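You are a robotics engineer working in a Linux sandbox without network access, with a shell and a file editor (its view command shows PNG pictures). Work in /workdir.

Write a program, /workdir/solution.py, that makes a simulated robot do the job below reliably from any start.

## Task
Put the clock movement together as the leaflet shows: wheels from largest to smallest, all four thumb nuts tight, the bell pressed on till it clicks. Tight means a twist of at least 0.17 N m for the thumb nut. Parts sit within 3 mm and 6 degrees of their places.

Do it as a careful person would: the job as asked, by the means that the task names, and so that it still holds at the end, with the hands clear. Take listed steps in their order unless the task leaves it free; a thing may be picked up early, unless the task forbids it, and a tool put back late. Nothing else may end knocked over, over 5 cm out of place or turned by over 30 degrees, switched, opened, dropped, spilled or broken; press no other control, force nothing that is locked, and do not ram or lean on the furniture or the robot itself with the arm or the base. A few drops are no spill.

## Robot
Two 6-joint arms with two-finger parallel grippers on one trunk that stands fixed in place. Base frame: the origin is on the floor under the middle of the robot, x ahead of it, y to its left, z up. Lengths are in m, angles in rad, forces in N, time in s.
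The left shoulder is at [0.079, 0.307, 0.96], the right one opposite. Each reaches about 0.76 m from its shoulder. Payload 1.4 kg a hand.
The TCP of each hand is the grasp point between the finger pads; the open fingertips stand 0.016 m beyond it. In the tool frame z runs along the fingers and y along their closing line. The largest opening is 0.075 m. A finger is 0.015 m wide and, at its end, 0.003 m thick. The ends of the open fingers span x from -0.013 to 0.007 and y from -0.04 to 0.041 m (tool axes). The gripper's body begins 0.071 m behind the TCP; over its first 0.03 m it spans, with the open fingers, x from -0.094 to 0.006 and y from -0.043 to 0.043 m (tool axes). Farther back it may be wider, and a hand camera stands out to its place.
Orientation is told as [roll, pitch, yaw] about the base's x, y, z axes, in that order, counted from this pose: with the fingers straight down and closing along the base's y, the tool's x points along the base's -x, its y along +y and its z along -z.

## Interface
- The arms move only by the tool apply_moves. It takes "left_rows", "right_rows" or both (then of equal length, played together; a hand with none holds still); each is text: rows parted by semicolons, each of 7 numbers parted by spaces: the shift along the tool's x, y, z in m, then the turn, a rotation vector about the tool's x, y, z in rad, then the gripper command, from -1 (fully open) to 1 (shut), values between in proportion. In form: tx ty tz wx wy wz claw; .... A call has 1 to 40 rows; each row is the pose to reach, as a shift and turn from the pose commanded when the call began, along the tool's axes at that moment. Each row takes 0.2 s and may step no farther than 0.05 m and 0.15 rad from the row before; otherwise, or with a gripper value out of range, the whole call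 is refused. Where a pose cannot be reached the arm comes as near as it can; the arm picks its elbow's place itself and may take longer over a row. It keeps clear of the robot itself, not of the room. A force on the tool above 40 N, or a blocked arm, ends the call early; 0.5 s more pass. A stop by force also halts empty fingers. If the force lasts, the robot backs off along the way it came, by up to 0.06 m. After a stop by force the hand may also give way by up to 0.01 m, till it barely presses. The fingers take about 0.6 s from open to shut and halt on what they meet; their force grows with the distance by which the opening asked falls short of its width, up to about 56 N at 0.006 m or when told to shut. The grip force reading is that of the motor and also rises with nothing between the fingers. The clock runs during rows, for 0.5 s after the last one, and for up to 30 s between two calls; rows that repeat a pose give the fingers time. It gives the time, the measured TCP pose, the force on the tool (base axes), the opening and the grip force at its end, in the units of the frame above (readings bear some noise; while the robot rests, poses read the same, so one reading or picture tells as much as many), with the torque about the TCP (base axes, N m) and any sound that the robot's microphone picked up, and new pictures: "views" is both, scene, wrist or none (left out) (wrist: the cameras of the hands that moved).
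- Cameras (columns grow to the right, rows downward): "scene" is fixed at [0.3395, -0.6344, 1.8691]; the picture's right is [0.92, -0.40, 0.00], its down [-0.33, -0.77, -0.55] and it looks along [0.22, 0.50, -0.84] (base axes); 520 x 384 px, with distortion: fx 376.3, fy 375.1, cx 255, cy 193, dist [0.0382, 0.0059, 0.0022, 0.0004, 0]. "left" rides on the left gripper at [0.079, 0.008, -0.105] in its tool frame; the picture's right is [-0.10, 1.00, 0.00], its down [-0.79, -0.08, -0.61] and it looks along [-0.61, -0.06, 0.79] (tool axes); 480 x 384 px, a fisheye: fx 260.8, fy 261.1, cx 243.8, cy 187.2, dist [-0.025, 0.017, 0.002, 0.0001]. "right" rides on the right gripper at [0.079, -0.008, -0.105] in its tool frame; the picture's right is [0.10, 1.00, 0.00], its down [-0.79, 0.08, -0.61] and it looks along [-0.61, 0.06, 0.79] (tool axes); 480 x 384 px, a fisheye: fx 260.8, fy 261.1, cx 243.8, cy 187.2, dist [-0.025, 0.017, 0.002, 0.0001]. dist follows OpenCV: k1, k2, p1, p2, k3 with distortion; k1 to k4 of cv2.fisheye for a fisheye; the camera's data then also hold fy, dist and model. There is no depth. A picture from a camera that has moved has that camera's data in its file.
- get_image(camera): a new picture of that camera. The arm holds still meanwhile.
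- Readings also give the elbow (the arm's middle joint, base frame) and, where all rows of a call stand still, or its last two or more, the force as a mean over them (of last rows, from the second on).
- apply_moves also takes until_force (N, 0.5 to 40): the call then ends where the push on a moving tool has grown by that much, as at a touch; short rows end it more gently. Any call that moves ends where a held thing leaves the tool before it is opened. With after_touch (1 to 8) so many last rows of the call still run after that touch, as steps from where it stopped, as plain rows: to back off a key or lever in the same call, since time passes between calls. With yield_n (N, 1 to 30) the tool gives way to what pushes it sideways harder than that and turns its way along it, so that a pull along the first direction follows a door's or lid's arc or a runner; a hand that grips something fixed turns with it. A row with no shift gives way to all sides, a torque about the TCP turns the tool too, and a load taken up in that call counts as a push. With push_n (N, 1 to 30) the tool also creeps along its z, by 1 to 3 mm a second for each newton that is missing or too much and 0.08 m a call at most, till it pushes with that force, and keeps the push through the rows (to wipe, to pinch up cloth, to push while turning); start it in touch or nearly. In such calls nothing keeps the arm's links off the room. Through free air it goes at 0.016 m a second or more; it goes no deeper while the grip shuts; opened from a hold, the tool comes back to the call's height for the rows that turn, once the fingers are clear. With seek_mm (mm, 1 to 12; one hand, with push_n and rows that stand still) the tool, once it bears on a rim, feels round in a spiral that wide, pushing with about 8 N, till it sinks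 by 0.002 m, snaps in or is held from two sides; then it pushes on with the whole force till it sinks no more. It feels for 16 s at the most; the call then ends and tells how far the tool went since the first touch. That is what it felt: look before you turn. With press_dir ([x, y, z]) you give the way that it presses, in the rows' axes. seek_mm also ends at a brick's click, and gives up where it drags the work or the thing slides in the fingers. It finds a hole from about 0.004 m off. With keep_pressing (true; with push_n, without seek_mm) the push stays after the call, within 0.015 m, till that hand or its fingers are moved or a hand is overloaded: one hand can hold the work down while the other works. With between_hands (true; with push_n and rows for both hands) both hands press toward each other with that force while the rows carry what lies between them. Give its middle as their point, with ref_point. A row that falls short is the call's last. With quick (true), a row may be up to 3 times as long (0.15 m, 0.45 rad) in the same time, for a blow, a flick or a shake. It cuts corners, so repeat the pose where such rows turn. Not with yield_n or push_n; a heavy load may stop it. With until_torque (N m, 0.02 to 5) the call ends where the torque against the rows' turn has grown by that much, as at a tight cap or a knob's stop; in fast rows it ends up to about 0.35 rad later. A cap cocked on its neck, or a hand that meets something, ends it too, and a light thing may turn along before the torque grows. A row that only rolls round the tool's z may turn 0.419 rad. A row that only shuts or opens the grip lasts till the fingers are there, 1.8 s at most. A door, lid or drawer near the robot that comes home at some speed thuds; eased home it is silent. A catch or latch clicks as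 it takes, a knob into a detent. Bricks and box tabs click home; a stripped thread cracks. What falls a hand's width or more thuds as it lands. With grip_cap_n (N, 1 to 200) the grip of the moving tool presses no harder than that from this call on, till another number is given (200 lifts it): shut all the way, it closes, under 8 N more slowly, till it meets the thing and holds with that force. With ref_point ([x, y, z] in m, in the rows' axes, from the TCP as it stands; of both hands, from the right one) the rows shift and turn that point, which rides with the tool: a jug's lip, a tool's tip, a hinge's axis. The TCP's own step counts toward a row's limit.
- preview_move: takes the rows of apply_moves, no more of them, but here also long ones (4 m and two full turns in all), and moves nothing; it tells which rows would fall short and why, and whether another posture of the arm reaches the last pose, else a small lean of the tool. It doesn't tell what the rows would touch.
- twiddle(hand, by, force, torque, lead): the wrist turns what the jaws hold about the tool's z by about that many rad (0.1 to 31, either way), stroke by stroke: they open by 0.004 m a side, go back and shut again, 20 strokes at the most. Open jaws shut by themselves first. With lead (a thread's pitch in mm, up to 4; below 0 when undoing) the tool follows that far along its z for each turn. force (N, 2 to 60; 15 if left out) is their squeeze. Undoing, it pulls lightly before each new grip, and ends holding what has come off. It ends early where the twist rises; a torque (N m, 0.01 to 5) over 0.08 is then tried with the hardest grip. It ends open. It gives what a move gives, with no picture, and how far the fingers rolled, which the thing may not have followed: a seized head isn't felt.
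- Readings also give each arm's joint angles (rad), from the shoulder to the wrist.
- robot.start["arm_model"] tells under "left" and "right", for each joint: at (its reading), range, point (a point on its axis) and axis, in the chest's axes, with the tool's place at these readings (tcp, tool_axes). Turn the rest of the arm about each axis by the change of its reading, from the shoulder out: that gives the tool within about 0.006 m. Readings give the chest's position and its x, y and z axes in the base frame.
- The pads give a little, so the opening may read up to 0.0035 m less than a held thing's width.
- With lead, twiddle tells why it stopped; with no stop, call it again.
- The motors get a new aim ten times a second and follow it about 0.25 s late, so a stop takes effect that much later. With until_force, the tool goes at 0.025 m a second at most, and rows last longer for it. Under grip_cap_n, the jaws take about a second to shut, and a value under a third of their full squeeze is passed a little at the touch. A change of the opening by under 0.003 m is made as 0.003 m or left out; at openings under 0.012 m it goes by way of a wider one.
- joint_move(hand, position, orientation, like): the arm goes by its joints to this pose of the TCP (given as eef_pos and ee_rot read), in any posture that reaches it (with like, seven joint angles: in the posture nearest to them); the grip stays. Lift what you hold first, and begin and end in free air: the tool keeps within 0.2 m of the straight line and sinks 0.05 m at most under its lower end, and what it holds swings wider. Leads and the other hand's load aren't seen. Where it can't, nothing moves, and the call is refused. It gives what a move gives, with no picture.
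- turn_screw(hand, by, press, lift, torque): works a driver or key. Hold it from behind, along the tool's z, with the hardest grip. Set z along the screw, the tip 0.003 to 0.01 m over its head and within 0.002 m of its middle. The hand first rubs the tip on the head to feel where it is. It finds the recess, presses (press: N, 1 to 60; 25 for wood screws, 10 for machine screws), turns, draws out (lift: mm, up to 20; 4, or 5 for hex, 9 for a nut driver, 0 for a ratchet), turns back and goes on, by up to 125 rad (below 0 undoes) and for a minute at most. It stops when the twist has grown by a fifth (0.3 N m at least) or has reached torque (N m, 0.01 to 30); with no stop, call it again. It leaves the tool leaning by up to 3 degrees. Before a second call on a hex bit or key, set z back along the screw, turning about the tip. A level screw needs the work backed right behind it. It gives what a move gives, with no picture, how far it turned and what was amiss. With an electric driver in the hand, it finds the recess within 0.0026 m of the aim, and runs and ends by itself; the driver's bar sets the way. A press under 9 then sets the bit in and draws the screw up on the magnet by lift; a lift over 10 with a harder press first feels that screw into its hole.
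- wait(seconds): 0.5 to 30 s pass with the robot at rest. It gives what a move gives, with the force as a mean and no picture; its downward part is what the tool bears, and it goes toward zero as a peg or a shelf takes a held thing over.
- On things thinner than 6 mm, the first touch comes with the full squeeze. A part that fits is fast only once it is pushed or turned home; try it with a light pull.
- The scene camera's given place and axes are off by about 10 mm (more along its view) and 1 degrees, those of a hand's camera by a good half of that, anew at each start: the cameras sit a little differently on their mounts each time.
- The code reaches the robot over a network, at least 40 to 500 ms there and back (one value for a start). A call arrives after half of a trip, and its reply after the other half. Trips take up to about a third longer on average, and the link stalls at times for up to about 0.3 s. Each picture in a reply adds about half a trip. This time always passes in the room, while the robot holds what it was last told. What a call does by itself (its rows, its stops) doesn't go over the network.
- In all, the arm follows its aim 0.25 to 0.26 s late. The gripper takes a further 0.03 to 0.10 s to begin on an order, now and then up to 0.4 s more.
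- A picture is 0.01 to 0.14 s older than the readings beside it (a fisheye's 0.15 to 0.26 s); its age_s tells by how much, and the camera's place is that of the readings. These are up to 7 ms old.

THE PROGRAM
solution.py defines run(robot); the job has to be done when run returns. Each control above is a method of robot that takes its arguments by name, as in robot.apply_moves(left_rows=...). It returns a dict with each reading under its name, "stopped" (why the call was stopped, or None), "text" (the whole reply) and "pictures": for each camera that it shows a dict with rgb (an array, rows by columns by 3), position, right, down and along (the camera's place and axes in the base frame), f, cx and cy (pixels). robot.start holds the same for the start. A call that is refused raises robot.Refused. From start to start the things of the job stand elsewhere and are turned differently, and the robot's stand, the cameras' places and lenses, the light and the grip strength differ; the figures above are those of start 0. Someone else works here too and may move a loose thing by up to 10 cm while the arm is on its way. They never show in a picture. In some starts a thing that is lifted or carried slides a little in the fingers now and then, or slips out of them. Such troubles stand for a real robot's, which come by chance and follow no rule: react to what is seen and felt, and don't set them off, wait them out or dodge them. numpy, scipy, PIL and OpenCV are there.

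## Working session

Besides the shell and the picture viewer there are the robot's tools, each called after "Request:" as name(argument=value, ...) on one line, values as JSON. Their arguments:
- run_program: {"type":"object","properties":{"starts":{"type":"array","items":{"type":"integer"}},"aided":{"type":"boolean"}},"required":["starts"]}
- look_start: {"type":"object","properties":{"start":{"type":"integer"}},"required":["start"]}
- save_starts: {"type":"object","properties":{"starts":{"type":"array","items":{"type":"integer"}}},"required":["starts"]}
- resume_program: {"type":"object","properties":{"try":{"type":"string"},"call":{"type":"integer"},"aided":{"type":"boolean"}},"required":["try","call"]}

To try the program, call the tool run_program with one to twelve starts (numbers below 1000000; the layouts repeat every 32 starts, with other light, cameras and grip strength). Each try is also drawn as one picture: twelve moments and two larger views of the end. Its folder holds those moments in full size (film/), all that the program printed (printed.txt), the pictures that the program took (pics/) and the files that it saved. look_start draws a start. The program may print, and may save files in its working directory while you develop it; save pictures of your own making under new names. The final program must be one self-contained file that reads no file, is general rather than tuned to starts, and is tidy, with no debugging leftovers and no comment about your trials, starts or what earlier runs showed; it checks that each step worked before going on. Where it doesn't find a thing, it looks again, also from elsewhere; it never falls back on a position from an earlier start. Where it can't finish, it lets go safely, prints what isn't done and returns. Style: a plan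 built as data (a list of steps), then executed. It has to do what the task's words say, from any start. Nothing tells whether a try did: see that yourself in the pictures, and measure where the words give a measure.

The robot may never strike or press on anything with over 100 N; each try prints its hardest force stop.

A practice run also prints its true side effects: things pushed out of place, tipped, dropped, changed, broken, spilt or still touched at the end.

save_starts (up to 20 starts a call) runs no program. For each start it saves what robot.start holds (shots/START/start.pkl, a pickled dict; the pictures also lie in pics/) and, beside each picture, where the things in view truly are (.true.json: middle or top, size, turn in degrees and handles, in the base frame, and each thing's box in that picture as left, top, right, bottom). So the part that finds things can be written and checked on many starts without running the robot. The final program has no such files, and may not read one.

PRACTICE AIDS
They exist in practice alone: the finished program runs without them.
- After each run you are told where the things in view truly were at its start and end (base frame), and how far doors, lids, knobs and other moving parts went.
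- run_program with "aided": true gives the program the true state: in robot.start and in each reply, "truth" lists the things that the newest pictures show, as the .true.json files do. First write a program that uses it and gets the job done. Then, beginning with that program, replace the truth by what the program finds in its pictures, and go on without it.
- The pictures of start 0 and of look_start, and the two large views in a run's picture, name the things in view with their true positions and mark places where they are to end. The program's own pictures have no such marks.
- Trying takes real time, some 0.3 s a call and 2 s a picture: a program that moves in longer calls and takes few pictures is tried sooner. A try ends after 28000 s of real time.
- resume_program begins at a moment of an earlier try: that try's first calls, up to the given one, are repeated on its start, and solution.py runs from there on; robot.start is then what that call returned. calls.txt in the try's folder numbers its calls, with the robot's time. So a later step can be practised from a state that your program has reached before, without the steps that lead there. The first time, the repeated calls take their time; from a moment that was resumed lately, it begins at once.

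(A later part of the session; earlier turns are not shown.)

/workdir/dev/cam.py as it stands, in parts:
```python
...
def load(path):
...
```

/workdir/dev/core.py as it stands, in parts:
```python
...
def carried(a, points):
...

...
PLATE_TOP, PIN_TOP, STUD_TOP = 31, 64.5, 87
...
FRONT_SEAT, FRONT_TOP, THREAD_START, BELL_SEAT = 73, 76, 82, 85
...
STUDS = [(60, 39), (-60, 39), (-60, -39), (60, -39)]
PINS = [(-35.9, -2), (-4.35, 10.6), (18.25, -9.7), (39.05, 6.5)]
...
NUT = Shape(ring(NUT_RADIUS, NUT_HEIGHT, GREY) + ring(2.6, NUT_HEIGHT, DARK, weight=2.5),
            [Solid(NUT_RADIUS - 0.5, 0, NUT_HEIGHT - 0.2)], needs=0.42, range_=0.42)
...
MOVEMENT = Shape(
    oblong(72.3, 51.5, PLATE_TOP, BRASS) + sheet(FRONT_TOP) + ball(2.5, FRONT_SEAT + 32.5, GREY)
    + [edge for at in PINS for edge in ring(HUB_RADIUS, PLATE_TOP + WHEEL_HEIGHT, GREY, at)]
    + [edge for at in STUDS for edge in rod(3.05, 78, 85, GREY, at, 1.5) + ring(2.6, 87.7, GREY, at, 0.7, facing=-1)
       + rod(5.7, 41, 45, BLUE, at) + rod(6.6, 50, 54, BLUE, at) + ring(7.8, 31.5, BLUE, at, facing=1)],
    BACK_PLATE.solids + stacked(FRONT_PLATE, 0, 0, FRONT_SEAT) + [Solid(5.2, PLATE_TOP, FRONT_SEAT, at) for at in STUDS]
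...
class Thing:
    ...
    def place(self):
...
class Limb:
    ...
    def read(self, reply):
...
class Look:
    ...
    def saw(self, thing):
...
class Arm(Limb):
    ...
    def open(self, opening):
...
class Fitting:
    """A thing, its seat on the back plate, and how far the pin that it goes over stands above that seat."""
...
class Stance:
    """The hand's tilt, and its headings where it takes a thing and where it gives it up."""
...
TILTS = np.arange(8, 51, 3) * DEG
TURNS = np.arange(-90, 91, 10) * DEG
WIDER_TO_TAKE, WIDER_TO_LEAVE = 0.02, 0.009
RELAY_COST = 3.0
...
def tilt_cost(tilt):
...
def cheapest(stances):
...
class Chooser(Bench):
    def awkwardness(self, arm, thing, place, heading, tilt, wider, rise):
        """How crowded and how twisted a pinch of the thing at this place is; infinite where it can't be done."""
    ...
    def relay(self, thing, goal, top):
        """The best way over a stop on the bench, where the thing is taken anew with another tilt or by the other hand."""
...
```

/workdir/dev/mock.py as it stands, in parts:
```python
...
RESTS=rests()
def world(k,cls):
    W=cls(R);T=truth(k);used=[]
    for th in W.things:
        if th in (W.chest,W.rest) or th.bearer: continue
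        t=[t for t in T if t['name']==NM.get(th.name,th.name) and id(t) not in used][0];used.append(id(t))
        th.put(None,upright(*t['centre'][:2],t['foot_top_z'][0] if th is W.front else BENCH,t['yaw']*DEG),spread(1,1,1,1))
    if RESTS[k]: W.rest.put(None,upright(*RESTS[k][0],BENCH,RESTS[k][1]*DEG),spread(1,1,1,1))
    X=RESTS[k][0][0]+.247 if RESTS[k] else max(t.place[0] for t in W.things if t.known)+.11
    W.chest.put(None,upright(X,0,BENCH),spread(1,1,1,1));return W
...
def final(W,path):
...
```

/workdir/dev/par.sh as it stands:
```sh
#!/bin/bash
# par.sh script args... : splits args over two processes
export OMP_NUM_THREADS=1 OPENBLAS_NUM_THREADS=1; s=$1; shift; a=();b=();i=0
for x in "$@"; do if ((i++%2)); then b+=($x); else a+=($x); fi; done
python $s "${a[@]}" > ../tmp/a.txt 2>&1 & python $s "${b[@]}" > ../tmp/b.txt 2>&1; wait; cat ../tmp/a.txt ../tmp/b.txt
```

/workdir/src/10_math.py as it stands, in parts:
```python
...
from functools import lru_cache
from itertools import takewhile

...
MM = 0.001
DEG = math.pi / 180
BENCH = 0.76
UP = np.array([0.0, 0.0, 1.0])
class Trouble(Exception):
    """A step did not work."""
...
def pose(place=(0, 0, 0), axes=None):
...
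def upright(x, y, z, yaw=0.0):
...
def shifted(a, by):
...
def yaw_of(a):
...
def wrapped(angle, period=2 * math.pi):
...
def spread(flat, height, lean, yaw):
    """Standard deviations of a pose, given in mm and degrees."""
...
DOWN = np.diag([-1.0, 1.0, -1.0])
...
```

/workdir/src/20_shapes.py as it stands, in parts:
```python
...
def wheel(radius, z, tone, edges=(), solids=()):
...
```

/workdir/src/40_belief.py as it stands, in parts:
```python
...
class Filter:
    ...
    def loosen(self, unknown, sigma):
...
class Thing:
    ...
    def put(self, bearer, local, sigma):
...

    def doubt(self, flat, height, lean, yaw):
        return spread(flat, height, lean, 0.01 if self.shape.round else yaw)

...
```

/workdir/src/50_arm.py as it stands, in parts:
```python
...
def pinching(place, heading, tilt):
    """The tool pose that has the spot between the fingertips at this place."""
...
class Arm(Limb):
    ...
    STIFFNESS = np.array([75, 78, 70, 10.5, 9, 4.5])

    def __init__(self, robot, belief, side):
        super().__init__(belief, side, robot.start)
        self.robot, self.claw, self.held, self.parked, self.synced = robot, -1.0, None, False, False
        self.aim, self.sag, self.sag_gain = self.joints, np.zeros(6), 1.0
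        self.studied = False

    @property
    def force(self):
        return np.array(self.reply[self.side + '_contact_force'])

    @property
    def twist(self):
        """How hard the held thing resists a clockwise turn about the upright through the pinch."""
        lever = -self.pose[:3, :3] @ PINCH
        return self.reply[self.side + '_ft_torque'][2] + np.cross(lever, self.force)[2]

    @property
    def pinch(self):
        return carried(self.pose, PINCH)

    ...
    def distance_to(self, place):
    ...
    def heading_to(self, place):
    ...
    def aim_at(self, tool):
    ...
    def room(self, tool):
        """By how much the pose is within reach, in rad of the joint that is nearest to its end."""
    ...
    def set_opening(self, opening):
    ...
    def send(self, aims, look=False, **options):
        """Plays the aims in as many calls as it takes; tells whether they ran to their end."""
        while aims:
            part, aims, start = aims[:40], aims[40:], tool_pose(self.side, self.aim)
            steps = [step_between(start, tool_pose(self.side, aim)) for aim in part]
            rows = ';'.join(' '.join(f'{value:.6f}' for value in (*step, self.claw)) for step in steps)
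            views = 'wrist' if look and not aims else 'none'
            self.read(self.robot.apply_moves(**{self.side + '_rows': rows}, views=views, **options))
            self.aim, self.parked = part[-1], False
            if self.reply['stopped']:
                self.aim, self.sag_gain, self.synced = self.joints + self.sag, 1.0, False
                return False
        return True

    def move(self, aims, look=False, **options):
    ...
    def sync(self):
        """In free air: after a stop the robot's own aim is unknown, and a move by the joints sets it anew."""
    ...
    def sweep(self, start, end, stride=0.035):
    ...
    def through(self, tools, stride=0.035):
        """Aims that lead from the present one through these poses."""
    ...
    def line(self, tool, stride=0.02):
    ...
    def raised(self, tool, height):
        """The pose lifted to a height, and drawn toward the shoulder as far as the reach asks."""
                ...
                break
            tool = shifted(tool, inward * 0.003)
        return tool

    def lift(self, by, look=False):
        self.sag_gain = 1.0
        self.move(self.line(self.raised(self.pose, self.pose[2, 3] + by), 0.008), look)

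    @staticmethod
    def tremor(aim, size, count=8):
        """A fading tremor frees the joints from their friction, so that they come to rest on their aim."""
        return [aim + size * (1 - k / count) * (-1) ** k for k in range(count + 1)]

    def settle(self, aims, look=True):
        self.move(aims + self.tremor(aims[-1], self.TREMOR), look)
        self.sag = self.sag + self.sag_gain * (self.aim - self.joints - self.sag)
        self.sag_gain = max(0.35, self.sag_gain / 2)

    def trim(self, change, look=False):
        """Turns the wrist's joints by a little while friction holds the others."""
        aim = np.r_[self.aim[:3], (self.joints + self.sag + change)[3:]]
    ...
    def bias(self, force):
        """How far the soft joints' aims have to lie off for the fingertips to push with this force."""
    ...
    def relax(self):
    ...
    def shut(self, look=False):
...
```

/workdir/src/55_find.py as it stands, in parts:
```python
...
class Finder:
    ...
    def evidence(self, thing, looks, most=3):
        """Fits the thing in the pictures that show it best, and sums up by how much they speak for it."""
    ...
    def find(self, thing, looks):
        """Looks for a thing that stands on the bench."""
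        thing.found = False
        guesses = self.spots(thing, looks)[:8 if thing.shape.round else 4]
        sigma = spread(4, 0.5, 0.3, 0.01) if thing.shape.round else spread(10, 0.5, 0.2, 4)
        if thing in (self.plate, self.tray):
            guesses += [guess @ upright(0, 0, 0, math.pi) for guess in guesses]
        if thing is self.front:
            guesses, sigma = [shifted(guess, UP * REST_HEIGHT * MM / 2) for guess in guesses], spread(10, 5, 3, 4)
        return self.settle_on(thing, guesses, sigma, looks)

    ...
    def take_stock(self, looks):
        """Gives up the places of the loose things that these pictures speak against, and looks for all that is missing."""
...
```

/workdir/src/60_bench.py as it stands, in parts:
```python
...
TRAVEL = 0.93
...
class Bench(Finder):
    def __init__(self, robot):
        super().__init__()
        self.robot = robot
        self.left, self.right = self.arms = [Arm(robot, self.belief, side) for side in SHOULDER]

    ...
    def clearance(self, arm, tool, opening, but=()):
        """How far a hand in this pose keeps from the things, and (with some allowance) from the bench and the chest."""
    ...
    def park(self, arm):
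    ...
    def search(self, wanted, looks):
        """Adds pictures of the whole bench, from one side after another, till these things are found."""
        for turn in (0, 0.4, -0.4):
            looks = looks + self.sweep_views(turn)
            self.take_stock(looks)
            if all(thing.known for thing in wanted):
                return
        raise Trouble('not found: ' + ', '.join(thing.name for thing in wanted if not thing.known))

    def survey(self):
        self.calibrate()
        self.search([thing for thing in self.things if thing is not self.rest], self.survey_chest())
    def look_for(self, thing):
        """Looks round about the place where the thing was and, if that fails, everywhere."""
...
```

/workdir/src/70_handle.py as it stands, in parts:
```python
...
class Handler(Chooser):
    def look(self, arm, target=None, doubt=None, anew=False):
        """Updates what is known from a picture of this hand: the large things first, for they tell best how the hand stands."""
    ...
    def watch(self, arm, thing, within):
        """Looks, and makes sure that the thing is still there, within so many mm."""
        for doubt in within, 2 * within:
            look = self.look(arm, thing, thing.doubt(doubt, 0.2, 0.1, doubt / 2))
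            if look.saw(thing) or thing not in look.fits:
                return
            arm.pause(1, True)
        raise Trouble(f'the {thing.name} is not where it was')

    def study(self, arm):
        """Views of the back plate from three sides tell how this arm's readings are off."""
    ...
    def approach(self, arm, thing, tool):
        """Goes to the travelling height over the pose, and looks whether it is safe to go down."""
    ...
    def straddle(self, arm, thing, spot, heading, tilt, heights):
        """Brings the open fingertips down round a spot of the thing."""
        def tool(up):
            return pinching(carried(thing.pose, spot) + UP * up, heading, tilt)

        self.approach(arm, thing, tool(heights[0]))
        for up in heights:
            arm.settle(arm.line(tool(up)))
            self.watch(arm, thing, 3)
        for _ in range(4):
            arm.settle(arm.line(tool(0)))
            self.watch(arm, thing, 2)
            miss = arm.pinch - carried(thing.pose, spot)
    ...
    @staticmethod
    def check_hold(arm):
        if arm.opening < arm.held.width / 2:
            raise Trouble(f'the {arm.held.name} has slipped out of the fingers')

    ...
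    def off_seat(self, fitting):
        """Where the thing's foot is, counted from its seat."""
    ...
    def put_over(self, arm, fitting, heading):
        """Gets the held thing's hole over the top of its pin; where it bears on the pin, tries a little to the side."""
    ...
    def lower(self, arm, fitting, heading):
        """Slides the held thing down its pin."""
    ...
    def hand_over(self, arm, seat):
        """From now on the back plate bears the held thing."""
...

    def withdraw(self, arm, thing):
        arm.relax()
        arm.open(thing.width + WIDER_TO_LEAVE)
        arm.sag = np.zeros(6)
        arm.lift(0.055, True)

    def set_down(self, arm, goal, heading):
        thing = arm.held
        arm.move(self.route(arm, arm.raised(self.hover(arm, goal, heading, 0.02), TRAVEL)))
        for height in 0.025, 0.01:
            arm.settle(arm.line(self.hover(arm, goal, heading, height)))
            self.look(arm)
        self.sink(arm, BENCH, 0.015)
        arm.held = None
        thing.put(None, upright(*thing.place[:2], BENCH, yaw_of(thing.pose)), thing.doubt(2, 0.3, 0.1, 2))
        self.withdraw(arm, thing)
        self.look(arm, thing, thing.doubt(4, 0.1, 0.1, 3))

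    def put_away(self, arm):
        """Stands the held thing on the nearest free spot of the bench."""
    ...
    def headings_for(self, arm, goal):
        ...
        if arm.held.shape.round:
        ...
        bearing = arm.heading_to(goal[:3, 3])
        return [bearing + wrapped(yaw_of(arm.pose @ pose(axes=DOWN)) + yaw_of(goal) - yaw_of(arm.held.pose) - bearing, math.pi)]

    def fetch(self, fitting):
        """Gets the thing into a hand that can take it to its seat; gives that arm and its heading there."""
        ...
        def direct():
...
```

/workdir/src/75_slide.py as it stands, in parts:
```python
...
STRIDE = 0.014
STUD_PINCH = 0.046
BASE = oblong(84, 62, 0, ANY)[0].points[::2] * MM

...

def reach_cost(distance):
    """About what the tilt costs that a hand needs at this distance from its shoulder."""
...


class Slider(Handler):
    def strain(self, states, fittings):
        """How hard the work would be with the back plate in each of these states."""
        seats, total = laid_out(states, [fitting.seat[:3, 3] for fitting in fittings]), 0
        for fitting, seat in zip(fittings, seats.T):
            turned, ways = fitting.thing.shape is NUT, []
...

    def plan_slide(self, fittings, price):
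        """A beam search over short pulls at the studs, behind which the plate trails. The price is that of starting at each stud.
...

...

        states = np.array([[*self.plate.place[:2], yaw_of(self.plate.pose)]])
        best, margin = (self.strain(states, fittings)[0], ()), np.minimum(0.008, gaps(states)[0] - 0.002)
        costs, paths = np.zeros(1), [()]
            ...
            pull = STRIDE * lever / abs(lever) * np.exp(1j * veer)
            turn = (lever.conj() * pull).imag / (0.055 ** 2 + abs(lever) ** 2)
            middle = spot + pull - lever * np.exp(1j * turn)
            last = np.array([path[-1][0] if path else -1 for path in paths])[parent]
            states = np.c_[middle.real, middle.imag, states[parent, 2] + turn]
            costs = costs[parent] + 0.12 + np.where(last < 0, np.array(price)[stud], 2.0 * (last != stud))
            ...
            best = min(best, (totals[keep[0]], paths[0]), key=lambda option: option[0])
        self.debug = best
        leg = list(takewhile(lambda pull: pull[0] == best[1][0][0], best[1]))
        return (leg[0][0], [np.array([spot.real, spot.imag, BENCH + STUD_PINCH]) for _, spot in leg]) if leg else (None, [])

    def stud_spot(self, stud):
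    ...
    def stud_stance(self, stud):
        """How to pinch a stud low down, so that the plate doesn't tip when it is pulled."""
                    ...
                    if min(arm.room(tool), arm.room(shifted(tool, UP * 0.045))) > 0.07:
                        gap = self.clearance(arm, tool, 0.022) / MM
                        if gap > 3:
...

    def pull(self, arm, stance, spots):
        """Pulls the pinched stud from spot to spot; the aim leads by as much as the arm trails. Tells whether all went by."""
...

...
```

```bash
cd /workdir/dev; python - <<'E'
s=open('mock.py').read()
s=s.replace("X=RESTS[k][0][0]+.247 if RESTS[k] else max(t.place[0] for t in W.things if t.known)+.11","X=max(pickle.load(open('../tmp/chest.pkl','rb'))[k],max(carried(t.pose,t.shape.points)[:,0].max() for t in W.things if t.known)+.025)")
open('mock.py','w').write(s)
E
./par.sh mock.py $(seq 0 31) | sort -n | cut -c1-120
```

```text
0 X0.75 68->66 322 [ 0.48 -0.11] [ 0.46 -0.1 ] 7 64/46 56/51 50/45 59/39 t1.5
1 X0.62 26->26  [0.38 0.03] [0.38 0.03] 0 49/44 41/52 35/48 43/38 t1.8
2 X0.70 98->52 0000003333000000000000 [ 0.6  -0.28] [ 0.44 -0.1 ] 42 48/40 59/39 62/47 51/48 t1.1
3 X0.74 65->47 3333333333 [0.52 0.1 ] [0.45 0.01] 1 55/50 49/57 42/51 49/43 t1.4
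4 X0.61 56->28 0000000000000000000 [ 0.51 -0.12] [ 0.34 -0.02] 26 35/40 46/33 49/40 39/46 t1.4
5 X0.62 79->34 22222211111112222222 [ 0.53 -0.09] [0.37 0.01] 43 49/48 37/48 37/40 49/40 t1.3
6 X0.63 27->27  [0.37 0.02] [0.37 0.02] 0 48/42 42/51 35/47 43/37 t1.8
7 X0.69 76->45 2222222222 [ 0.54 -0.12] [ 0.43 -0.1 ] -42 61/47 50/46 48/39 60/39 t1.3
8 X0.72 50->49 1332222333 [0.47 0.03] [0.43 0.01] 59 54/48 47/55 40/50 48/41 t1.6
9 X0.74 177->55 111111111000000 [0.59 0.08] [0.46 0.08] 69 39/57 45/48 52/54 46/62 t1.2
10 X0.79 175->70 33300002222222 [0.57 0.01] [0.5  0.02] 77 59/54 53/62 46/56 52/48 t1.3
11 X0.64 49->32 1112222222222 [ 0.49 -0.04] [ 0.37 -0.05] 1 49/47 40/39 46/33 54/43 t1.6
12 X0.57 36->29 1111111111111 [0.41 0.09] [0.3  0.04] -11 29/46 37/35 43/38 36/49 t1.8
13 X0.69 36->36  [ 0.42 -0.02] [ 0.42 -0.02] 0 55/46 48/53 42/48 49/39 t1.8
14 X0.73 54->47 2222222 [ 0.48 -0.07] [ 0.44 -0.03] -0 57/47 50/54 43/48 52/40 t1.7
15 X0.68 53->34 111111111111111 [0.49 0.07] [ 0.4  -0.02] -66 41/47 48/37 54/43 47/51 t1.6
16 X0.69 50->39 11111111 [ 0.48 -0.12] [ 0.43 -0.07] -20 55/51 45/41 51/36 60/47 t1.6
17 X0.67 71->37 000000000000000 [ 0.5  -0.08] [ 0.4  -0.03] -78 40/43 51/37 54/45 45/50 t1.6
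18 X0.64 80->33 3333333333333111111111 [0.53 0.03] [0.39 0.03] -102 36/44 48/41 49/49 38/51 t1.5
19 X0.63 37->31 222222222 [ 0.42 -0.1 ] [ 0.36 -0.06] 10 54/40 43/44 40/37 51/32 t1.7
20 X0.75 535->59 0000000000000111110000 [ 0.64 -0.  ] [ 0.46 -0.01] -103 44/51 52/43 57/50 50/56 t1.0
21 X0.69 50->38 22233333333333333 [0.46 0.09] [ 0.4  -0.03] -87 54/43 46/50 40/45 49/37 t1.7
22 X0.71 47->38 3333333 [0.47 0.07] [0.42 0.01] -5 53/47 46/54 40/49 48/41 t1.6
23 X0.61 27->27  [ 0.39 -0.01] [ 0.39 -0.01] 0 51/42 45/51 38/47 46/37 t1.8
24 X0.65 35->28 000000000 [ 0.45 -0.01] [ 0.38 -0.05] 48 47/33 55/44 49/48 41/38 t1.8
25 X0.65 34->33 33111111111111111 [0.43 0.11] [0.37 0.02] 83 35/47 43/38 49/44 41/52 t1.6
26 X0.65 26->26  [ 0.36 -0.07] [ 0.36 -0.07] 0 55/38 46/45 41/39 50/31 t1.7
27 X0.69 240->80 30303333333 [ 0.61 -0.06] [ 0.57 -0.19] 13 78/56 68/57 63/49 73/49 t0.9
28 X0.75 361->61 00000003333 [0.62 0.01] [0.49 0.01] 7 49/46 59/56 55/60 44/51 t1.0
29 X0.69 179->82 2222111112222111111222 [0.61 0.11] [0.56 0.35] 22 57/83 53/88 45/82 50/76 t1.1
30 X0.70 215->40 1111111111111111000 [0.61 0.04] [ 0.41 -0.01] 16 40/47 49/39 54/45 47/53 t1.1
31 X0.63 33->29 1111 [ 0.43 -0.06] [ 0.38 -0.05] 8 46/47 42/36 49/33 53/45 t1.8
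```

```bash
cd /workdir/src; python - <<'E'
s=open('75_slide.py').read()
s=s.replace('''def reach_cost(''','''def trailed(states, spot, pull):
    """The states after a pull at a spot, about which the plate is free to swing."""
    lever = spot - (states[:, 0] + 1j * states[:, 1])
    turn = (lever.conj() * pull).imag / (GYRATION ** 2 + abs(lever) ** 2)
    middle = spot + pull - lever * np.exp(1j * turn)
    return np.c_[middle.real, middle.imag, states[:, 2] + turn]


def reach_cost(''')
s=s.replace("STUD_PINCH = 0.046\n","STUD_PINCH, STUD_OPENING = 0.046, 0.022\nGYRATION = 0.055\n")
s=s.replace('''            turn = (lever.conj() * pull).imag / (0.055 ** 2 + abs(lever) ** 2)
            middle = spot + pull - lever * np.exp(1j * turn)
''','').replace("states = np.c_[middle.real, middle.imag, states[parent, 2] + turn]","states = trailed(states[parent], spot, pull)")
s=s.replace("        states = np.array([[*self.plate.place[:2], yaw_of(self.plate.pose)]])\n","        states = self.plate_state()\n")
s=s.replace("class Slider(Handler):\n","""class Slider(Handler):
    def plate_state(self):
        return np.array([[*self.plate.place[:2], yaw_of(self.plate.pose)]])

""")
s=s.replace("        self.debug = best\n","        self.debug = best  #DEV\n")
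s=s.replace("self.clearance(arm, tool, 0.022) / MM","self.clearance(arm, tool, STUD_OPENING) / MM")
a=s.index("    def pull(self")
s=s[:a]+'''    def pull(self, stance, stud, spots):
        """Pulls the pinched stud from spot to spot, the aim leading by as much as the arm trails. Tells whether it got through."""
        arm = stance.arm
        for spot in spots:
            start = arm.pinch
            for part in 0.5, 1:
                tool = pinching(start + (spot - start) * [part, part, 1], stance.take, stance.tilt)
                if arm.room(tool) < 0.05 or self.clearance(arm, tool, STUD_OPENING, [self.plate]) < 0.002:
                    return False
                arm.move(arm.through([tool], 0.004) + [arm.aim_at(tool)], part == 1)
                arm.sag = arm.sag + 0.6 * (arm.aim - arm.joints - arm.sag)
            was = complex(*carried(self.plate.pose, self.stud_spot(stud))[:2])
            x, y, yaw = trailed(self.plate_state(), was, complex(*(arm.pinch - start)[:2]))[0]
            self.plate.put(None, upright(x, y, BENCH, yaw), spread(2, 0.3, 0.1, 2))
            self.watch(arm, self.plate, 6)
        return True

    def slide_plate(self, fittings):
        """Pulls the back plate by its studs to where the hands work best, if that is worth the while."""
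        for price in 6, 2, 2, 2, 3, 4, 5:
            stances = [self.stud_stance(stud) for stud in range(4)]
            stud, spots = self.plan_slide(fittings, [price + 0.2 * stance.cost for stance in stances])
            if not spots:
                return
            stance, arm = stances[stud], stances[stud].arm
            self.study(arm)
            arm.set_opening(STUD_OPENING)
            self.straddle(arm, self.plate, self.stud_spot(stud), stance.take, stance.tilt, (0.05, 0.025))
            arm.shut()
            if not 0.002 < arm.opening < 0.009:
                raise Trouble('the fingers missed the stud')
            for _ in range(12):
                chosen, spots = self.plan_slide(fittings, [2.5 * (other != stud) for other in range(4)])
                if chosen != stud or not self.pull(stance, stud, spots[:3]):
                    break
            arm.sag = np.zeros(6)
            self.withdraw(arm, STUD_OPENING)
            self.watch(arm, self.plate, 4)
            self.left.studied = self.right.studied = False


'''
open('75_slide.py','w').write(s)

s=open('70_handle.py').read()
s=s.replace('''    def withdraw(self, arm, thing):
        arm.relax()
        arm.open(thing.width + WIDER_TO_LEAVE)
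''','''    @staticmethod
    def withdraw(arm, opening):
        arm.relax()
        arm.open(opening)
''').replace("self.withdraw(arm, thing)","self.withdraw(arm, thing.width + WIDER_TO_LEAVE)")
s=s.replace('''        raise Trouble(f'the {thing.name} is not where it was')''','''        self.missed.append(thing)
        raise Trouble(f'the {thing.name} is not where it was')''')
s=s.replace('''    def check_hold(arm):''','''    def check_hold(arm):''')
open('70_handle.py','w').write(s)

s=open('60_bench.py').read()
s=s.replace("        self.robot = robot\n","        self.robot, self.missed = robot, []\n")
s=s.replace('''        self.take_stock(looks)
        if not thing.known:
            self.search([thing], looks)
''','''        self.take_stock(looks)
        if thing.bearer is self.plate and self.plate.known and self.evidence(thing, looks) < 0:
            thing.lose()
            self.take_stock(looks)
        if not thing.known:
            self.search([thing], looks)
''')
open('60_bench.py','w').write(s)

s=open('40_belief.py').read()
s=s.replace('''    def doubt(self,''','''    def lose(self):
        self.put(None, upright(*self.place[:2], BENCH), np.zeros(6))
        self.found = False

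    def doubt(self,''')
open('40_belief.py','w').write(s)

s=open('55_find.py').read()
s=s.replace('''        thing.found = False
        guesses = self.spots(thing, looks)[:8 if thing.shape.round else 4]
''','''        thing.found = False
        guesses = self.spots(thing, looks)[:8 if thing.shape.round else 4]
        if thing.bearer is self.tray and self.tray.known:
            guesses.append(thing.pose)
''')
open('55_find.py','w').write(s)

s=open('50_arm.py').read()
s=s.replace("        self.studied = False\n","        self.studied, self.sounds = False, []\n")
s=s.replace('''            self.aim, self.parked = part[-1], False
''','''            self.aim, self.parked = part[-1], False
            self.sounds.append(str(self.reply.get('heard') or ''))
''')
open('50_arm.py','w').write(s)
E
cat > 78_assemble.py <<'E'
# ---------------------------------------------------------------- the steps of the job

PITCH = 1.0 * MM
MOST_TURNS = 9
TIGHT = 0.27
HARDEST_PRESS = 34


def longest_run(flags):
    """The first and the last index of the longest run of true flags."""
    runs = [[k for k, _ in run] for flag, run in groupby(enumerate(flags), lambda pair: pair[1]) if flag]
    run = max(runs, key=len, default=[0])
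    return run[0], run[-1]


class Assembler(Slider):
    def seated(self, fitting):
        off = self.off_seat(fitting)
        return fitting.thing.bearer is self.plate and np.linalg.norm(off[:2]) < 3 * MM and off[2] < 3 * MM

    def mount(self, fitting):
        """Puts a thing over its pin and lets it down on its seat."""
        thing = fitting.thing
        if self.seated(fitting):
            return
        arm, heading = self.fetch(fitting)
        arm.sounds.clear()
        self.put_over(arm, fitting, heading)
        self.lower(arm, fitting, heading)
        self.hand_over(arm, fitting.seat)
        self.withdraw(arm, thing.width + WIDER_TO_LEAVE)
        if not self.look(arm, thing, thing.doubt(1, 5, 1, 1)).saw(thing) and thing.shape is NUT:
            self.watch(arm, thing, 2)
        if not self.seated(fitting):
            raise Trouble(f'the {thing.name} does not sit on its seat')

    def close_movement(self, fitting):
        """Mounts the front plate. From then on the plates and all between them are looked for as one thing."""
        self.mount(fitting)
        self.plate.shape = MOVEMENT
        self.things[:] = [thing for thing in self.things if thing not in (self.front, *self.wheels, *self.pillars)]

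    def turning_stance(self, nut):
        """The tilt and the headings between which a hand can turn the nut, clockwise from take to give."""
        found = []
        for arm in self.arms:
            headings = arm.heading_to(nut.place) + TURNS[2:-2]
            for tilt in TILTS:
                first, last = longest_run([self.awkwardness(arm, nut, nut.place, heading, tilt, WIDER_TO_LEAVE, 0.02) < math.inf
                                           for heading in headings])
                if last > first + 1:
                    found.append(Stance(tilt_cost(tilt) + 60 / (last - first), arm, tilt, headings[last], headings[first]))
        if not found:
            raise Trouble('no hand can turn the thumb nut')
        return cheapest(found)

    @staticmethod
    def round_nut(stance, nut, heading, up=0.0):
        return pinching(nut.place + UP * (nut.pinch + up), heading, stance.tilt)

    def arc(self, stance, nut, first, last, up=0.0):
        headings = np.linspace(first, last, int(abs(last - first) / 0.11) + 2)[1:]
        return stance.arm.through([self.round_nut(stance, nut, heading, up) for heading in headings])

    def take_nut(self, stance, nut, heading=None):
        """Grips the nut for a stroke: from above, or swinging back with open fingers from this heading."""
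        arm = stance.arm
        if heading is None:
            arm.set_opening(nut.width + 0.014)
            self.straddle(arm, nut, UP * nut.pinch, stance.take, stance.tilt, (0.018,))
        else:
            arm.open(nut.width + 0.012)
            arm.move(self.arc(stance, nut, heading, stance.take, 0.002))
            self.centre(arm, nut, UP * nut.pinch, stance.take, stance.tilt)
        arm.shut()
        if abs(arm.opening + 0.0025 - nut.width) > 0.003:
            raise Trouble('the fingers did not close on the thumb nut as they should')

    def follow_nut(self, nut, angle):
        """Lowers the nut in the mind by what a turn should have done."""
        fall = min(angle / (2 * math.pi) * PITCH, max(0, nut.local.value[2, 3] - FRONT_TOP * MM))
        nut.local.value = shifted(nut.local.value, -UP * fall)
        self.belief.loosen(nut.local, nut.doubt(0.05, 0.2, 0.01, 0))
        self.belief.loosen(self.plate.local, spread(0.2, 0, 0, 0.1))

    def leave_nut(self, arm, nut):
        arm.open(nut.width + 0.012)
        arm.lift(0.035)
        arm.sync()

    def run_down(self, stance, nut, most, idle):
        """Turns in quick strokes till the twist rises; notes the twist of the idle ones, and gives the angle turned."""
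        arm, turned, heading = stance.arm, 0, None
        while turned < most:
            self.take_nut(stance, nut, heading)
            start = arm.heading
            free = arm.send(self.arc(stance, nut, stance.take, stance.give), until_torque=0.15)
            turned += wrapped(start - arm.heading)
            self.follow_nut(nut, wrapped(start - arm.heading))
            if not free:
                break
            idle.append(arm.twist)
            heading = stance.give
        self.leave_nut(arm, nut)
        return turned

    def tighten(self, stance, nut, idle):
        """Turns in small steps. The nut is tight when a fresh grip comes up to the twist again with next to no turn."""
        arm, heading, firm = stance.arm, None, False
        for _ in range(6):
            self.take_nut(stance, nut, heading)
            start, twists = arm.heading, [0]
            for heading in np.arange(stance.take, stance.give, -0.05)[1:]:
                if not arm.send(arm.through([self.round_nut(stance, nut, heading)]) * 2):
                    break
                twists.append(arm.twist - idle)
                if min(twists[-2:]) > TIGHT - 0.04 and twists[-1] > TIGHT or np.median(twists[-9:]) < 0.04 < start - arm.heading - 0.5:
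                    break
            turned = wrapped(start - arm.heading)
            self.follow_nut(nut, turned)
            was_firm, firm = firm, max(twists[-2:]) > TIGHT - 0.04
            if was_firm and firm and turned < 0.35:
                self.leave_nut(arm, nut)
                return True
            if np.median(twists[-9:]) < 0.04 and not firm:
                break
            if not arm.synced:
                self.leave_nut(arm, nut)
                heading = None
        self.leave_nut(arm, nut)
        return False

    def screw_down(self, fitting):
        nut = fitting.thing
        self.mount(fitting)
        stance, left, idle = self.turning_stance(nut), MOST_TURNS * 2 * math.pi, []
        self.study(stance.arm)
        while left > 0:
            left -= self.run_down(stance, nut, left, idle) + 1
            if self.tighten(stance, nut, float(np.clip(np.median(idle), 0, 0.2)) if idle else 0.08):
                self.watch(stance.arm, nut, 2)
                if nut.local.value[2, 3] > (FRONT_TOP + 3) * MM:
                    raise Trouble('the thumb nut jams above the front plate')
                return
        raise Trouble('the thumb nut does not get tight')

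    def press_home(self, fitting):
        """Presses the bell down by its knob, harder and harder, till it clicks."""
        def clicked():
            return any(word in sound for arm in self.arms for sound in arm.sounds for word in ('snap', 'click'))

        bell = fitting.thing
        self.mount(fitting)
        if clicked():
            return
        stance = cheapest(self.stance(arm, bell, bell.pose, bell.pose, 0.01) for arm in self.arms)
        if stance.arm is None:
            raise Trouble('no hand can press the bell')
        arm = stance.arm
        arm.set_opening(bell.width + WIDER_TO_TAKE)
        self.straddle(arm, bell, UP * bell.pinch, stance.take, stance.tilt, (0.02,))
        arm.shut()
        rest = arm.joints + arm.sag
        for force in range(4, HARDEST_PRESS + 1, 2):
            aims = arm.sweep(arm.aim, rest + arm.bias(-UP * force), 0.01)
            if not arm.send(aims + aims[-1:]) or clicked():
                break
        self.withdraw(arm, bell.width + WIDER_TO_TAKE)
        if not clicked():
            raise Trouble('the bell has not clicked')

    def recover(self):
        """After trouble: frees the hands, takes them up, and looks for what was dropped or missed."""
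        for arm in self.arms:
            if arm.held and arm.opening < arm.held.width / 2:
                self.missed.append(arm.held)
                arm.held.lose()
                arm.held = None
            if not arm.parked:
                arm.aim, arm.sag = (arm.aim, np.zeros(6)) if arm.synced else (arm.joints, np.zeros(6))
                arm.send(arm.sweep(arm.aim, arm.joints, 0.01))
                if not arm.held:
                    arm.set_opening(max(arm.opening + 0.006 * (arm.claw > 0.9), 0.02))
                    arm.send([arm.aim] * 3)
                arm.send(arm.line(arm.raised(arm.pose, TRAVEL), 0.01))
                arm.sync()
        while self.missed:
            self.look_for(self.missed[-1])
            self.missed.pop()

    def stand_clear(self):
        for arm in self.arms:
            if arm.held:
                self.put_away(arm)
            if not arm.parked:
                self.park(arm)


E
cat > 80_plan.py <<'E'
# ---------------------------------------------------------------- the plan

ATTEMPTS = 6


@dataclass
class Step:
    words: str
    action: object
    details: tuple = ()


def fitting(thing, at, seat, top):
    return Fitting(thing, pose(np.array([*at, seat]) * MM), (top - seat) * MM)


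def make_plan(job):
    wheels = [fitting(wheel, at, PLATE_TOP, PIN_TOP) for wheel, at in zip(job.wheels, PINS)]
    pillars = [fitting(pillar, at, PLATE_TOP, STUD_TOP) for pillar, at in zip(job.pillars, STUDS)]
    front = fitting(job.front, (0, 0), FRONT_SEAT, STUD_TOP + 0.5)
    nuts = [fitting(nut, at, THREAD_START, STUD_TOP) for nut, at in zip(job.nuts, STUDS)]
    bell = fitting(job.bell, (0, 0), BELL_SEAT, BELL_SEAT + 10)
    return [
        Step('find the parts', job.survey),
        Step('bring the back plate within reach', job.slide_plate, ([*wheels, *pillars, front, *nuts, bell],)),
        Step('share out the pillars and the nuts', job.far_ones_first, (pillars, nuts)),
        *(Step(f'put the {wheel.thing.name} on its pin', job.mount, (wheel,)) for wheel in wheels),
        *(Step(f'put pillar {k} on its stud', job.mount, (pillar,)) for k, pillar in enumerate(pillars, 1)),
        Step('put the front plate on', job.close_movement, (front,)),
        *(Step(f'screw thumb nut {k} tight', job.screw_down, (nut,)) for k, nut in enumerate(nuts, 1)),
        Step('press the bell on', job.press_home, (bell,)),
        Step('take the hands clear', job.stand_clear),
    ]


def attempt(job, step, tries, troubled=False):
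    """Does a step; after trouble it puts things in order and tries again. Tells whether the step worked."""
    for _ in range(tries):
        try:
            if troubled:
                job.recover()
            step.action(*step.details)
            return True
        except (Trouble, job.robot.Refused) as trouble:
            print(f'Trouble with "{step.words}": {trouble}')
            troubled = True
    return False


def run(robot):
    job = Assembler(robot)
    plan = make_plan(job)
    for done, step in enumerate(plan):
        if not attempt(job, step, ATTEMPTS):
            job.missed.clear()
            attempt(job, plan[-1], 3, True)
            print('Not done: ' + '; '.join(step.words for step in plan[done:-1]))
            return
    print('The clock movement is put together.')
E
python - <<'E'
s=open('70_handle.py').read()
s=s.replace('''        def tool(up):
            return pinching(carried(thing.pose, spot) + UP * up, heading, tilt)

        self.approach(arm, thing, tool(heights[0]))
        for up in heights:
            arm.settle(arm.line(tool(up)))
            self.watch(arm, thing, 3)
        for _ in range(4):
            arm.settle(arm.line(tool(0)))
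''','''        self.approach(arm, thing, pinching(carried(thing.pose, spot) + UP * heights[0], heading, tilt))
        for up in heights:
            arm.settle(arm.line(pinching(carried(thing.pose, spot) + UP * up, heading, tilt)))
            self.watch(arm, thing, 3)
        self.centre(arm, thing, spot, heading, tilt)

    def centre(self, arm, thing, spot, heading, tilt):
        for _ in range(4):
            arm.settle(arm.line(pinching(carried(thing.pose, spot), heading, tilt)))
''')
s=s.replace("wrapped(yaw_of(arm.pose @ pose(axes=DOWN)) + yaw_of(goal)","wrapped(arm.heading + yaw_of(goal)")
open('70_handle.py','w').write(s)
s=open('50_arm.py').read()
s=s.replace('''    @property
    def pinch(self):''','''    @property
    def heading(self):
        return math.atan2(-self.pose[0, 1], self.pose[1, 1])

    @property
    def pinch(self):''')
open('50_arm.py','w').write(s)
s=open('10_math.py').read()
s=s.replace("import takewhile","import groupby, takewhile")
open('10_math.py','w').write(s)
s=open('78_assemble.py').read()
s=s.replace('''class Assembler(Slider):
''','''class Assembler(Slider):
    def far_ones_first(self, *groups):
        """Gives the first fittings of each group the far studs, to which parts on the near ones would bar the way, and the far parts."""
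        def far(place):
            return -min(arm.distance_to(place) for arm in self.arms)

        for group in groups:
            things = sorted((fitting.thing for fitting in group), key=lambda thing: far(thing.place))
            seats = sorted((fitting.seat for fitting in group), key=lambda seat: -(self.plate.pose @ seat)[0, 3])
            for fitting, thing, seat in zip(group, things, seats):
                fitting.thing, fitting.seat = thing, seat

''')
open('78_assemble.py','w').write(s)
E
cd ../dev; ./build.sh; cat > mock2.py <<'E'
from mock import *
def dry(k):
    W=world(k,Assembler);plan=make_plan(W);F=plan[1].details[0];out=[]
    for price in (6,2,2):
        st=[W.stud_stance(s) for s in range(4)];W.plan_slide(F,[price+.2*s.cost for s in st]);c,path=W.debug
        if not path: break
        out.append('drag%d%s%.0f'%(len(path),st[path[0][0]].arm.side[0],st[path[0][0]].tilt/DEG));W.plate.put(None,final(W,path),spread(1,1,1,1))
    W.far_ones_first(*plan[2].details);S=lambda s:'%s%.0f'%(s.arm.side[0].upper(),s.tilt/DEG) if s.arm else 'NONE'
    for f in F:
        th=f.thing;goal=W.plate.pose@f.seat;direct=lambda:cheapest(W.stance(a,th,th.pose,goal,f.top) for a in W.arms);s=direct();t=''
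        if s.cost>2*RELAY_COST:
            c,there,stop=W.relay(th,goal,f.top)
            if c<s.cost: th.put(None,stop,spread(1,1,1,1));t=S(there)+'>';s=direct()
        t+=S(s)+('!' if s.cost>tilt_cost(s.tilt)+5 else '');th.put(W.plate,f.seat,spread(1,1,1,1))
        if th is W.front: W.plate.shape=MOVEMENT;W.things[:]=[x for x in W.things if x not in (W.front,*W.wheels,*W.pillars)];t='| '+t+' |'
        if th.shape is NUT:
            try: s=W.turning_stance(th);t+='(%s/%.0f)'%(S(s),(s.take-s.give)/DEG)
            except Trouble: t+='(NONE)'
            th.put(W.plate,shifted(f.seat,-UP*.006),spread(1,1,1,1))
        out.append(t)
    return ' '.join(out)
for k in map(int,sys.argv[1:]):
    t0=time.time();print(k,dry(k),'t%.0f'%(time.time()-t0),flush=True)
E
./par.sh mock2.py $(seq 0 31) | sort -n
```

```text
0 L26 L32 R38>R8 L23>R8 R20 R29 L17 L8>R8 | R8 | R35(R26/120) R35(R8/140) R20(R8/140) R8(R8/140) R35>R8 t22
1 L8 L8 L8 L8 L8 L11 L8 L8 | R8 | R17(L8/140) R8(L8/140) R8(L8/140) R8(L8/140) R17 t4
2 drag22r17 L29 L23 L20 L14 R11 L14 L32 L8 | R8 | R29(R8/140) R14(R8/140) R8(R8/140) R8(L8/140) R8 t6
3 drag10l17 L11 L14 L8 L14 L11 L23 L8 L11 | R38>R20 | R26(L8/140) R11(R11/140) R14(L8/140) R8(R8/140) R14 t7
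4 drag19r17 L8 L14 L8 L23 L11 L8 L8 L8 | R8 | R23(R8/140) R17(L8/140) R8(L8/140) R8(L8/140) R8 t6
5 drag20r17 L20 L8 L23 L29 L11 L11 L8 L8 | R8 | R23(L8/140) L11(L8/140) R8(L8/140) R8(L8/140) R8 t13
6 L8 L8 L8 L17 L8 L11 L8 L8 | R8 | R26(L8/140) R8(L8/140) R8(L8/140) R8(L8/140) R8 t5
7 drag10r17 L14 L20 L17>R8 L26>R8 R17 L14 R29 L8 | R8 | R35(R8/140) R17(R8/140) R8(R8/140) R8(L8/140) R8 t19
8 L11 L11 L8 L11 L26 L11 L14 L8 | R17 | R29(L29/100) R20>L8(L8/140) R8(R8/140) R8(L8/140) R20 t6
9 drag15l17 L8 L8 L8 L8 L8 L17 L8 L8 | R23 | R47>L8(L8/140) R41>L14(L23/140) R29(L8/140) R20(L8/140) R26 t9
10 drag14l17 L11 L20 L20 L23 L20 L32 L8 L17 | R32 | R44(L26/120) R20(R26/100) R26(L8/140) R8(R8/140) R23 t8
11 drag13l17 L8 L8 L8 L8 L11 L23 L8 L8 | R8 | R35(L8/140) R32(R8/140) R8(L8/140) R8(L8/140) R8 t15
12 drag13l17 L8 L8 L8 L8 L8 L8 L8 L8 | R20 | L41>L8(L8/140) R8(L8/140) R8(L8/140) R8(L8/140) R8 t11
13 L11 L11 L11 L14 L11 L23 L8 L11 | R20 | R35(L8/140) R8(R8/140) R8(L8/140) R8(R8/140) R8 t7
14 drag7l17 L17 L17 L17 L20 L14 L29 L8 L17 | R8 | R29(L11/140) R17(R8/140) R8(L8/140) R8(R8/140) R8 t6
15 drag15l20 L11 L8 L8 L8 L8 L23 L8 L8 | R29 | R29(L8/140) R8(R8/140) R8(L8/140) R8(L8/140) R8 t6
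16 drag8l17 L11 L14 L23 R17 R14 R20 L8 L17 | R8 | R29(R17/140) R23(R8/140) R8(L8/140) R8(R8/140) R8 t7
17 drag15r17 L17 L20 L8 L8 L23 L8 L14 L8 | R8 | R47>R8(R8/140) R11(L8/140) R14(R8/140) R8(L8/140) R29 t8
18 drag22l17 L8 L8 L8 L8 L11 L8 L8 L8 | R8 | R44>L11(L11/140) R23(L8/140) NONE!(L8/140) R8(L8/140) R8 t14
19 drag9l17 L23 L23 L8 L14 R14 L8 L17 L8 | R14 | R8(R8/140) R8(L8/140) R8(R8/140) R8(L8/140) R26 t7
20 drag22r29 L17 L11 L11 L11 L29 L14 L17 L8 | R11 | R32(R11/140) R29(L17/140) R8(R8/140) R14(L8/140) R41>R17 t8
21 drag17l17 L14 L11 L14 L23 L23 L8 L11 L8 | R17 | R11(R8/140) R14(L8/140) R8(R8/140) R8(L8/140) R8 t6
22 drag7l17 L8 L8 L8 L11 L8 L20 L8 L8 | L38>L14 | R20(L8/140) R14(R8/140) R8(L8/140) R8(L8/140) R8 t7
23 L8 L8 L8 L8 L8 L17 L8 L8 | R17 | R17(L8/140) R8(R8/140) R8(L8/140) R8(L8/140) R35>L8 t8
24 drag9l17 L11 L8 L8 R20 R17 L11 L8 L8 | R8 | R8(R8/140) R11(R8/140) R8(L8/140) R8(L8/140) R8 t6
25 L8 L8 L8 L8 L11 L8 L8 L8 | L17 | R29(L8/140) L20(L8/140) L8(L8/140) R20(L8/140) R26 t4
26 L8 L8 L8 L14 L8 L23 L8 L14 | R17 | R29(L8/140) R8(R8/140) R8(L8/140) R8(R8/140) R8 t4
27 drag11r20 L8>R17 L8>R20 R23 R23 R29 R29 R23 R32 | R17 | R29(R35/100) R26(R35/100) R8(R8/140) R29(R11/140) R20 t23
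28 drag11r26 L20 L17 L11 L8 L23 L32 L8 L11 | R20 | R35(L29/100) R23(R32/100) R14(L8/140) R8(R8/140) R26 t7
29 drag22l17 drag14l17 L8 L8 L8 L8 L8 L8 L8 L8 | L26 | R8>L8(L8/140) R8>L8(L8/140) R8>L8(L8/140) R8>L8(L8/140) R8>L8 t21
30 drag19r26 L11 L8 L8 L8 L8 L23 L8 L11 | R8 | R29(L8/140) R23(R8/140) R8(L8/140) R8(L8/140) R8 t5
31 drag4l17 L8 L8 L8 L8 R14 L8 L11 L8 | R8 | R38>R8(R8/140) R32(L8/140) R8(R8/140) R8(L8/140) R20 t15
```

```bash
cd /workdir; df -h . | tail -1; du -sh runs; ls runs/018_start32/ runs/018_start32/pics | head -40 | tr '\n' ' '; head -8 runs/018_start32/calls.txt | cut -c1-120; python - <<'E'
import pickle
L=pickle.load(open('/workdir/runs/018_start32/log.pkl','rb'))
print([(i,n,list(o.get('pictures',{}))) for i,(n,k,o) in enumerate(L)][:12])
L=pickle.load(open('/workdir/runs/015_start24/log.pkl','rb'))
print([t for n,k,o in L[20:22] for t in o.get('truth',[])][:2])
E
```

```text
/dev/vda        252G  5.3G   76G   7% /
1.6G	runs
runs/018_start32/: calls.txt film film.png fits.pkl log.pkl log.txt pics printed.txt solution.py  runs/018_start32/pics: 000_left.json 000_left.png 000_right.json 000_right.png 000_scene.json 000_scene.png 002_left.json 002_left.png 004_right.json 004_right.png 005_left.json 005_left.png 006_right.json 006_right.png 010_left.json 010_left.png 011_left.json 011_left.png 013_left.json 013_left.png 014_left.json 014_left.png 015_left.json 015_left.png 019_right.json 019_right.png 021_right.json 021_right.png 1 0.8 s joint_move
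2 0.9 s get_image
3 1.7 s joint_move
4 1.8 s get_image
5 4.5 s apply_moves
6 6.9 s apply_moves
7 13.4 s apply_moves
8 17.0 s apply_moves
[(0, 'start', ['scene', 'right', 'left']), (1, 'joint_move', []), (2, 'get_image', ['left']), (3, 'joint_move', []), (4, 'get_image', ['right']), (5, 'apply_moves', ['left']), (6, 'apply_moves', ['right']), (7, 'apply_moves', []), (8, 'apply_moves', ['left']), (9, 'apply_moves', ['left']), (10, 'apply_moves', ['left']), (11, 'apply_moves', ['left'])]
[{'name': 'clock back plate', 'centre': [0.446, -0.015, 0.803], 'size': [0.164, 0.12, 0.087], 'yaw': 135.0, 'tilt': 0, 'foot_top_z': [0.76, 0.847]}, {'name': 'spring barrel', 'centre': [0.473, -0.039, 0.811], 'size': [0.052, 0.049, 0.04], 'yaw': -118.0, 'tilt': 0, 'foot_top_z': [0.791, 0.831]}]
```

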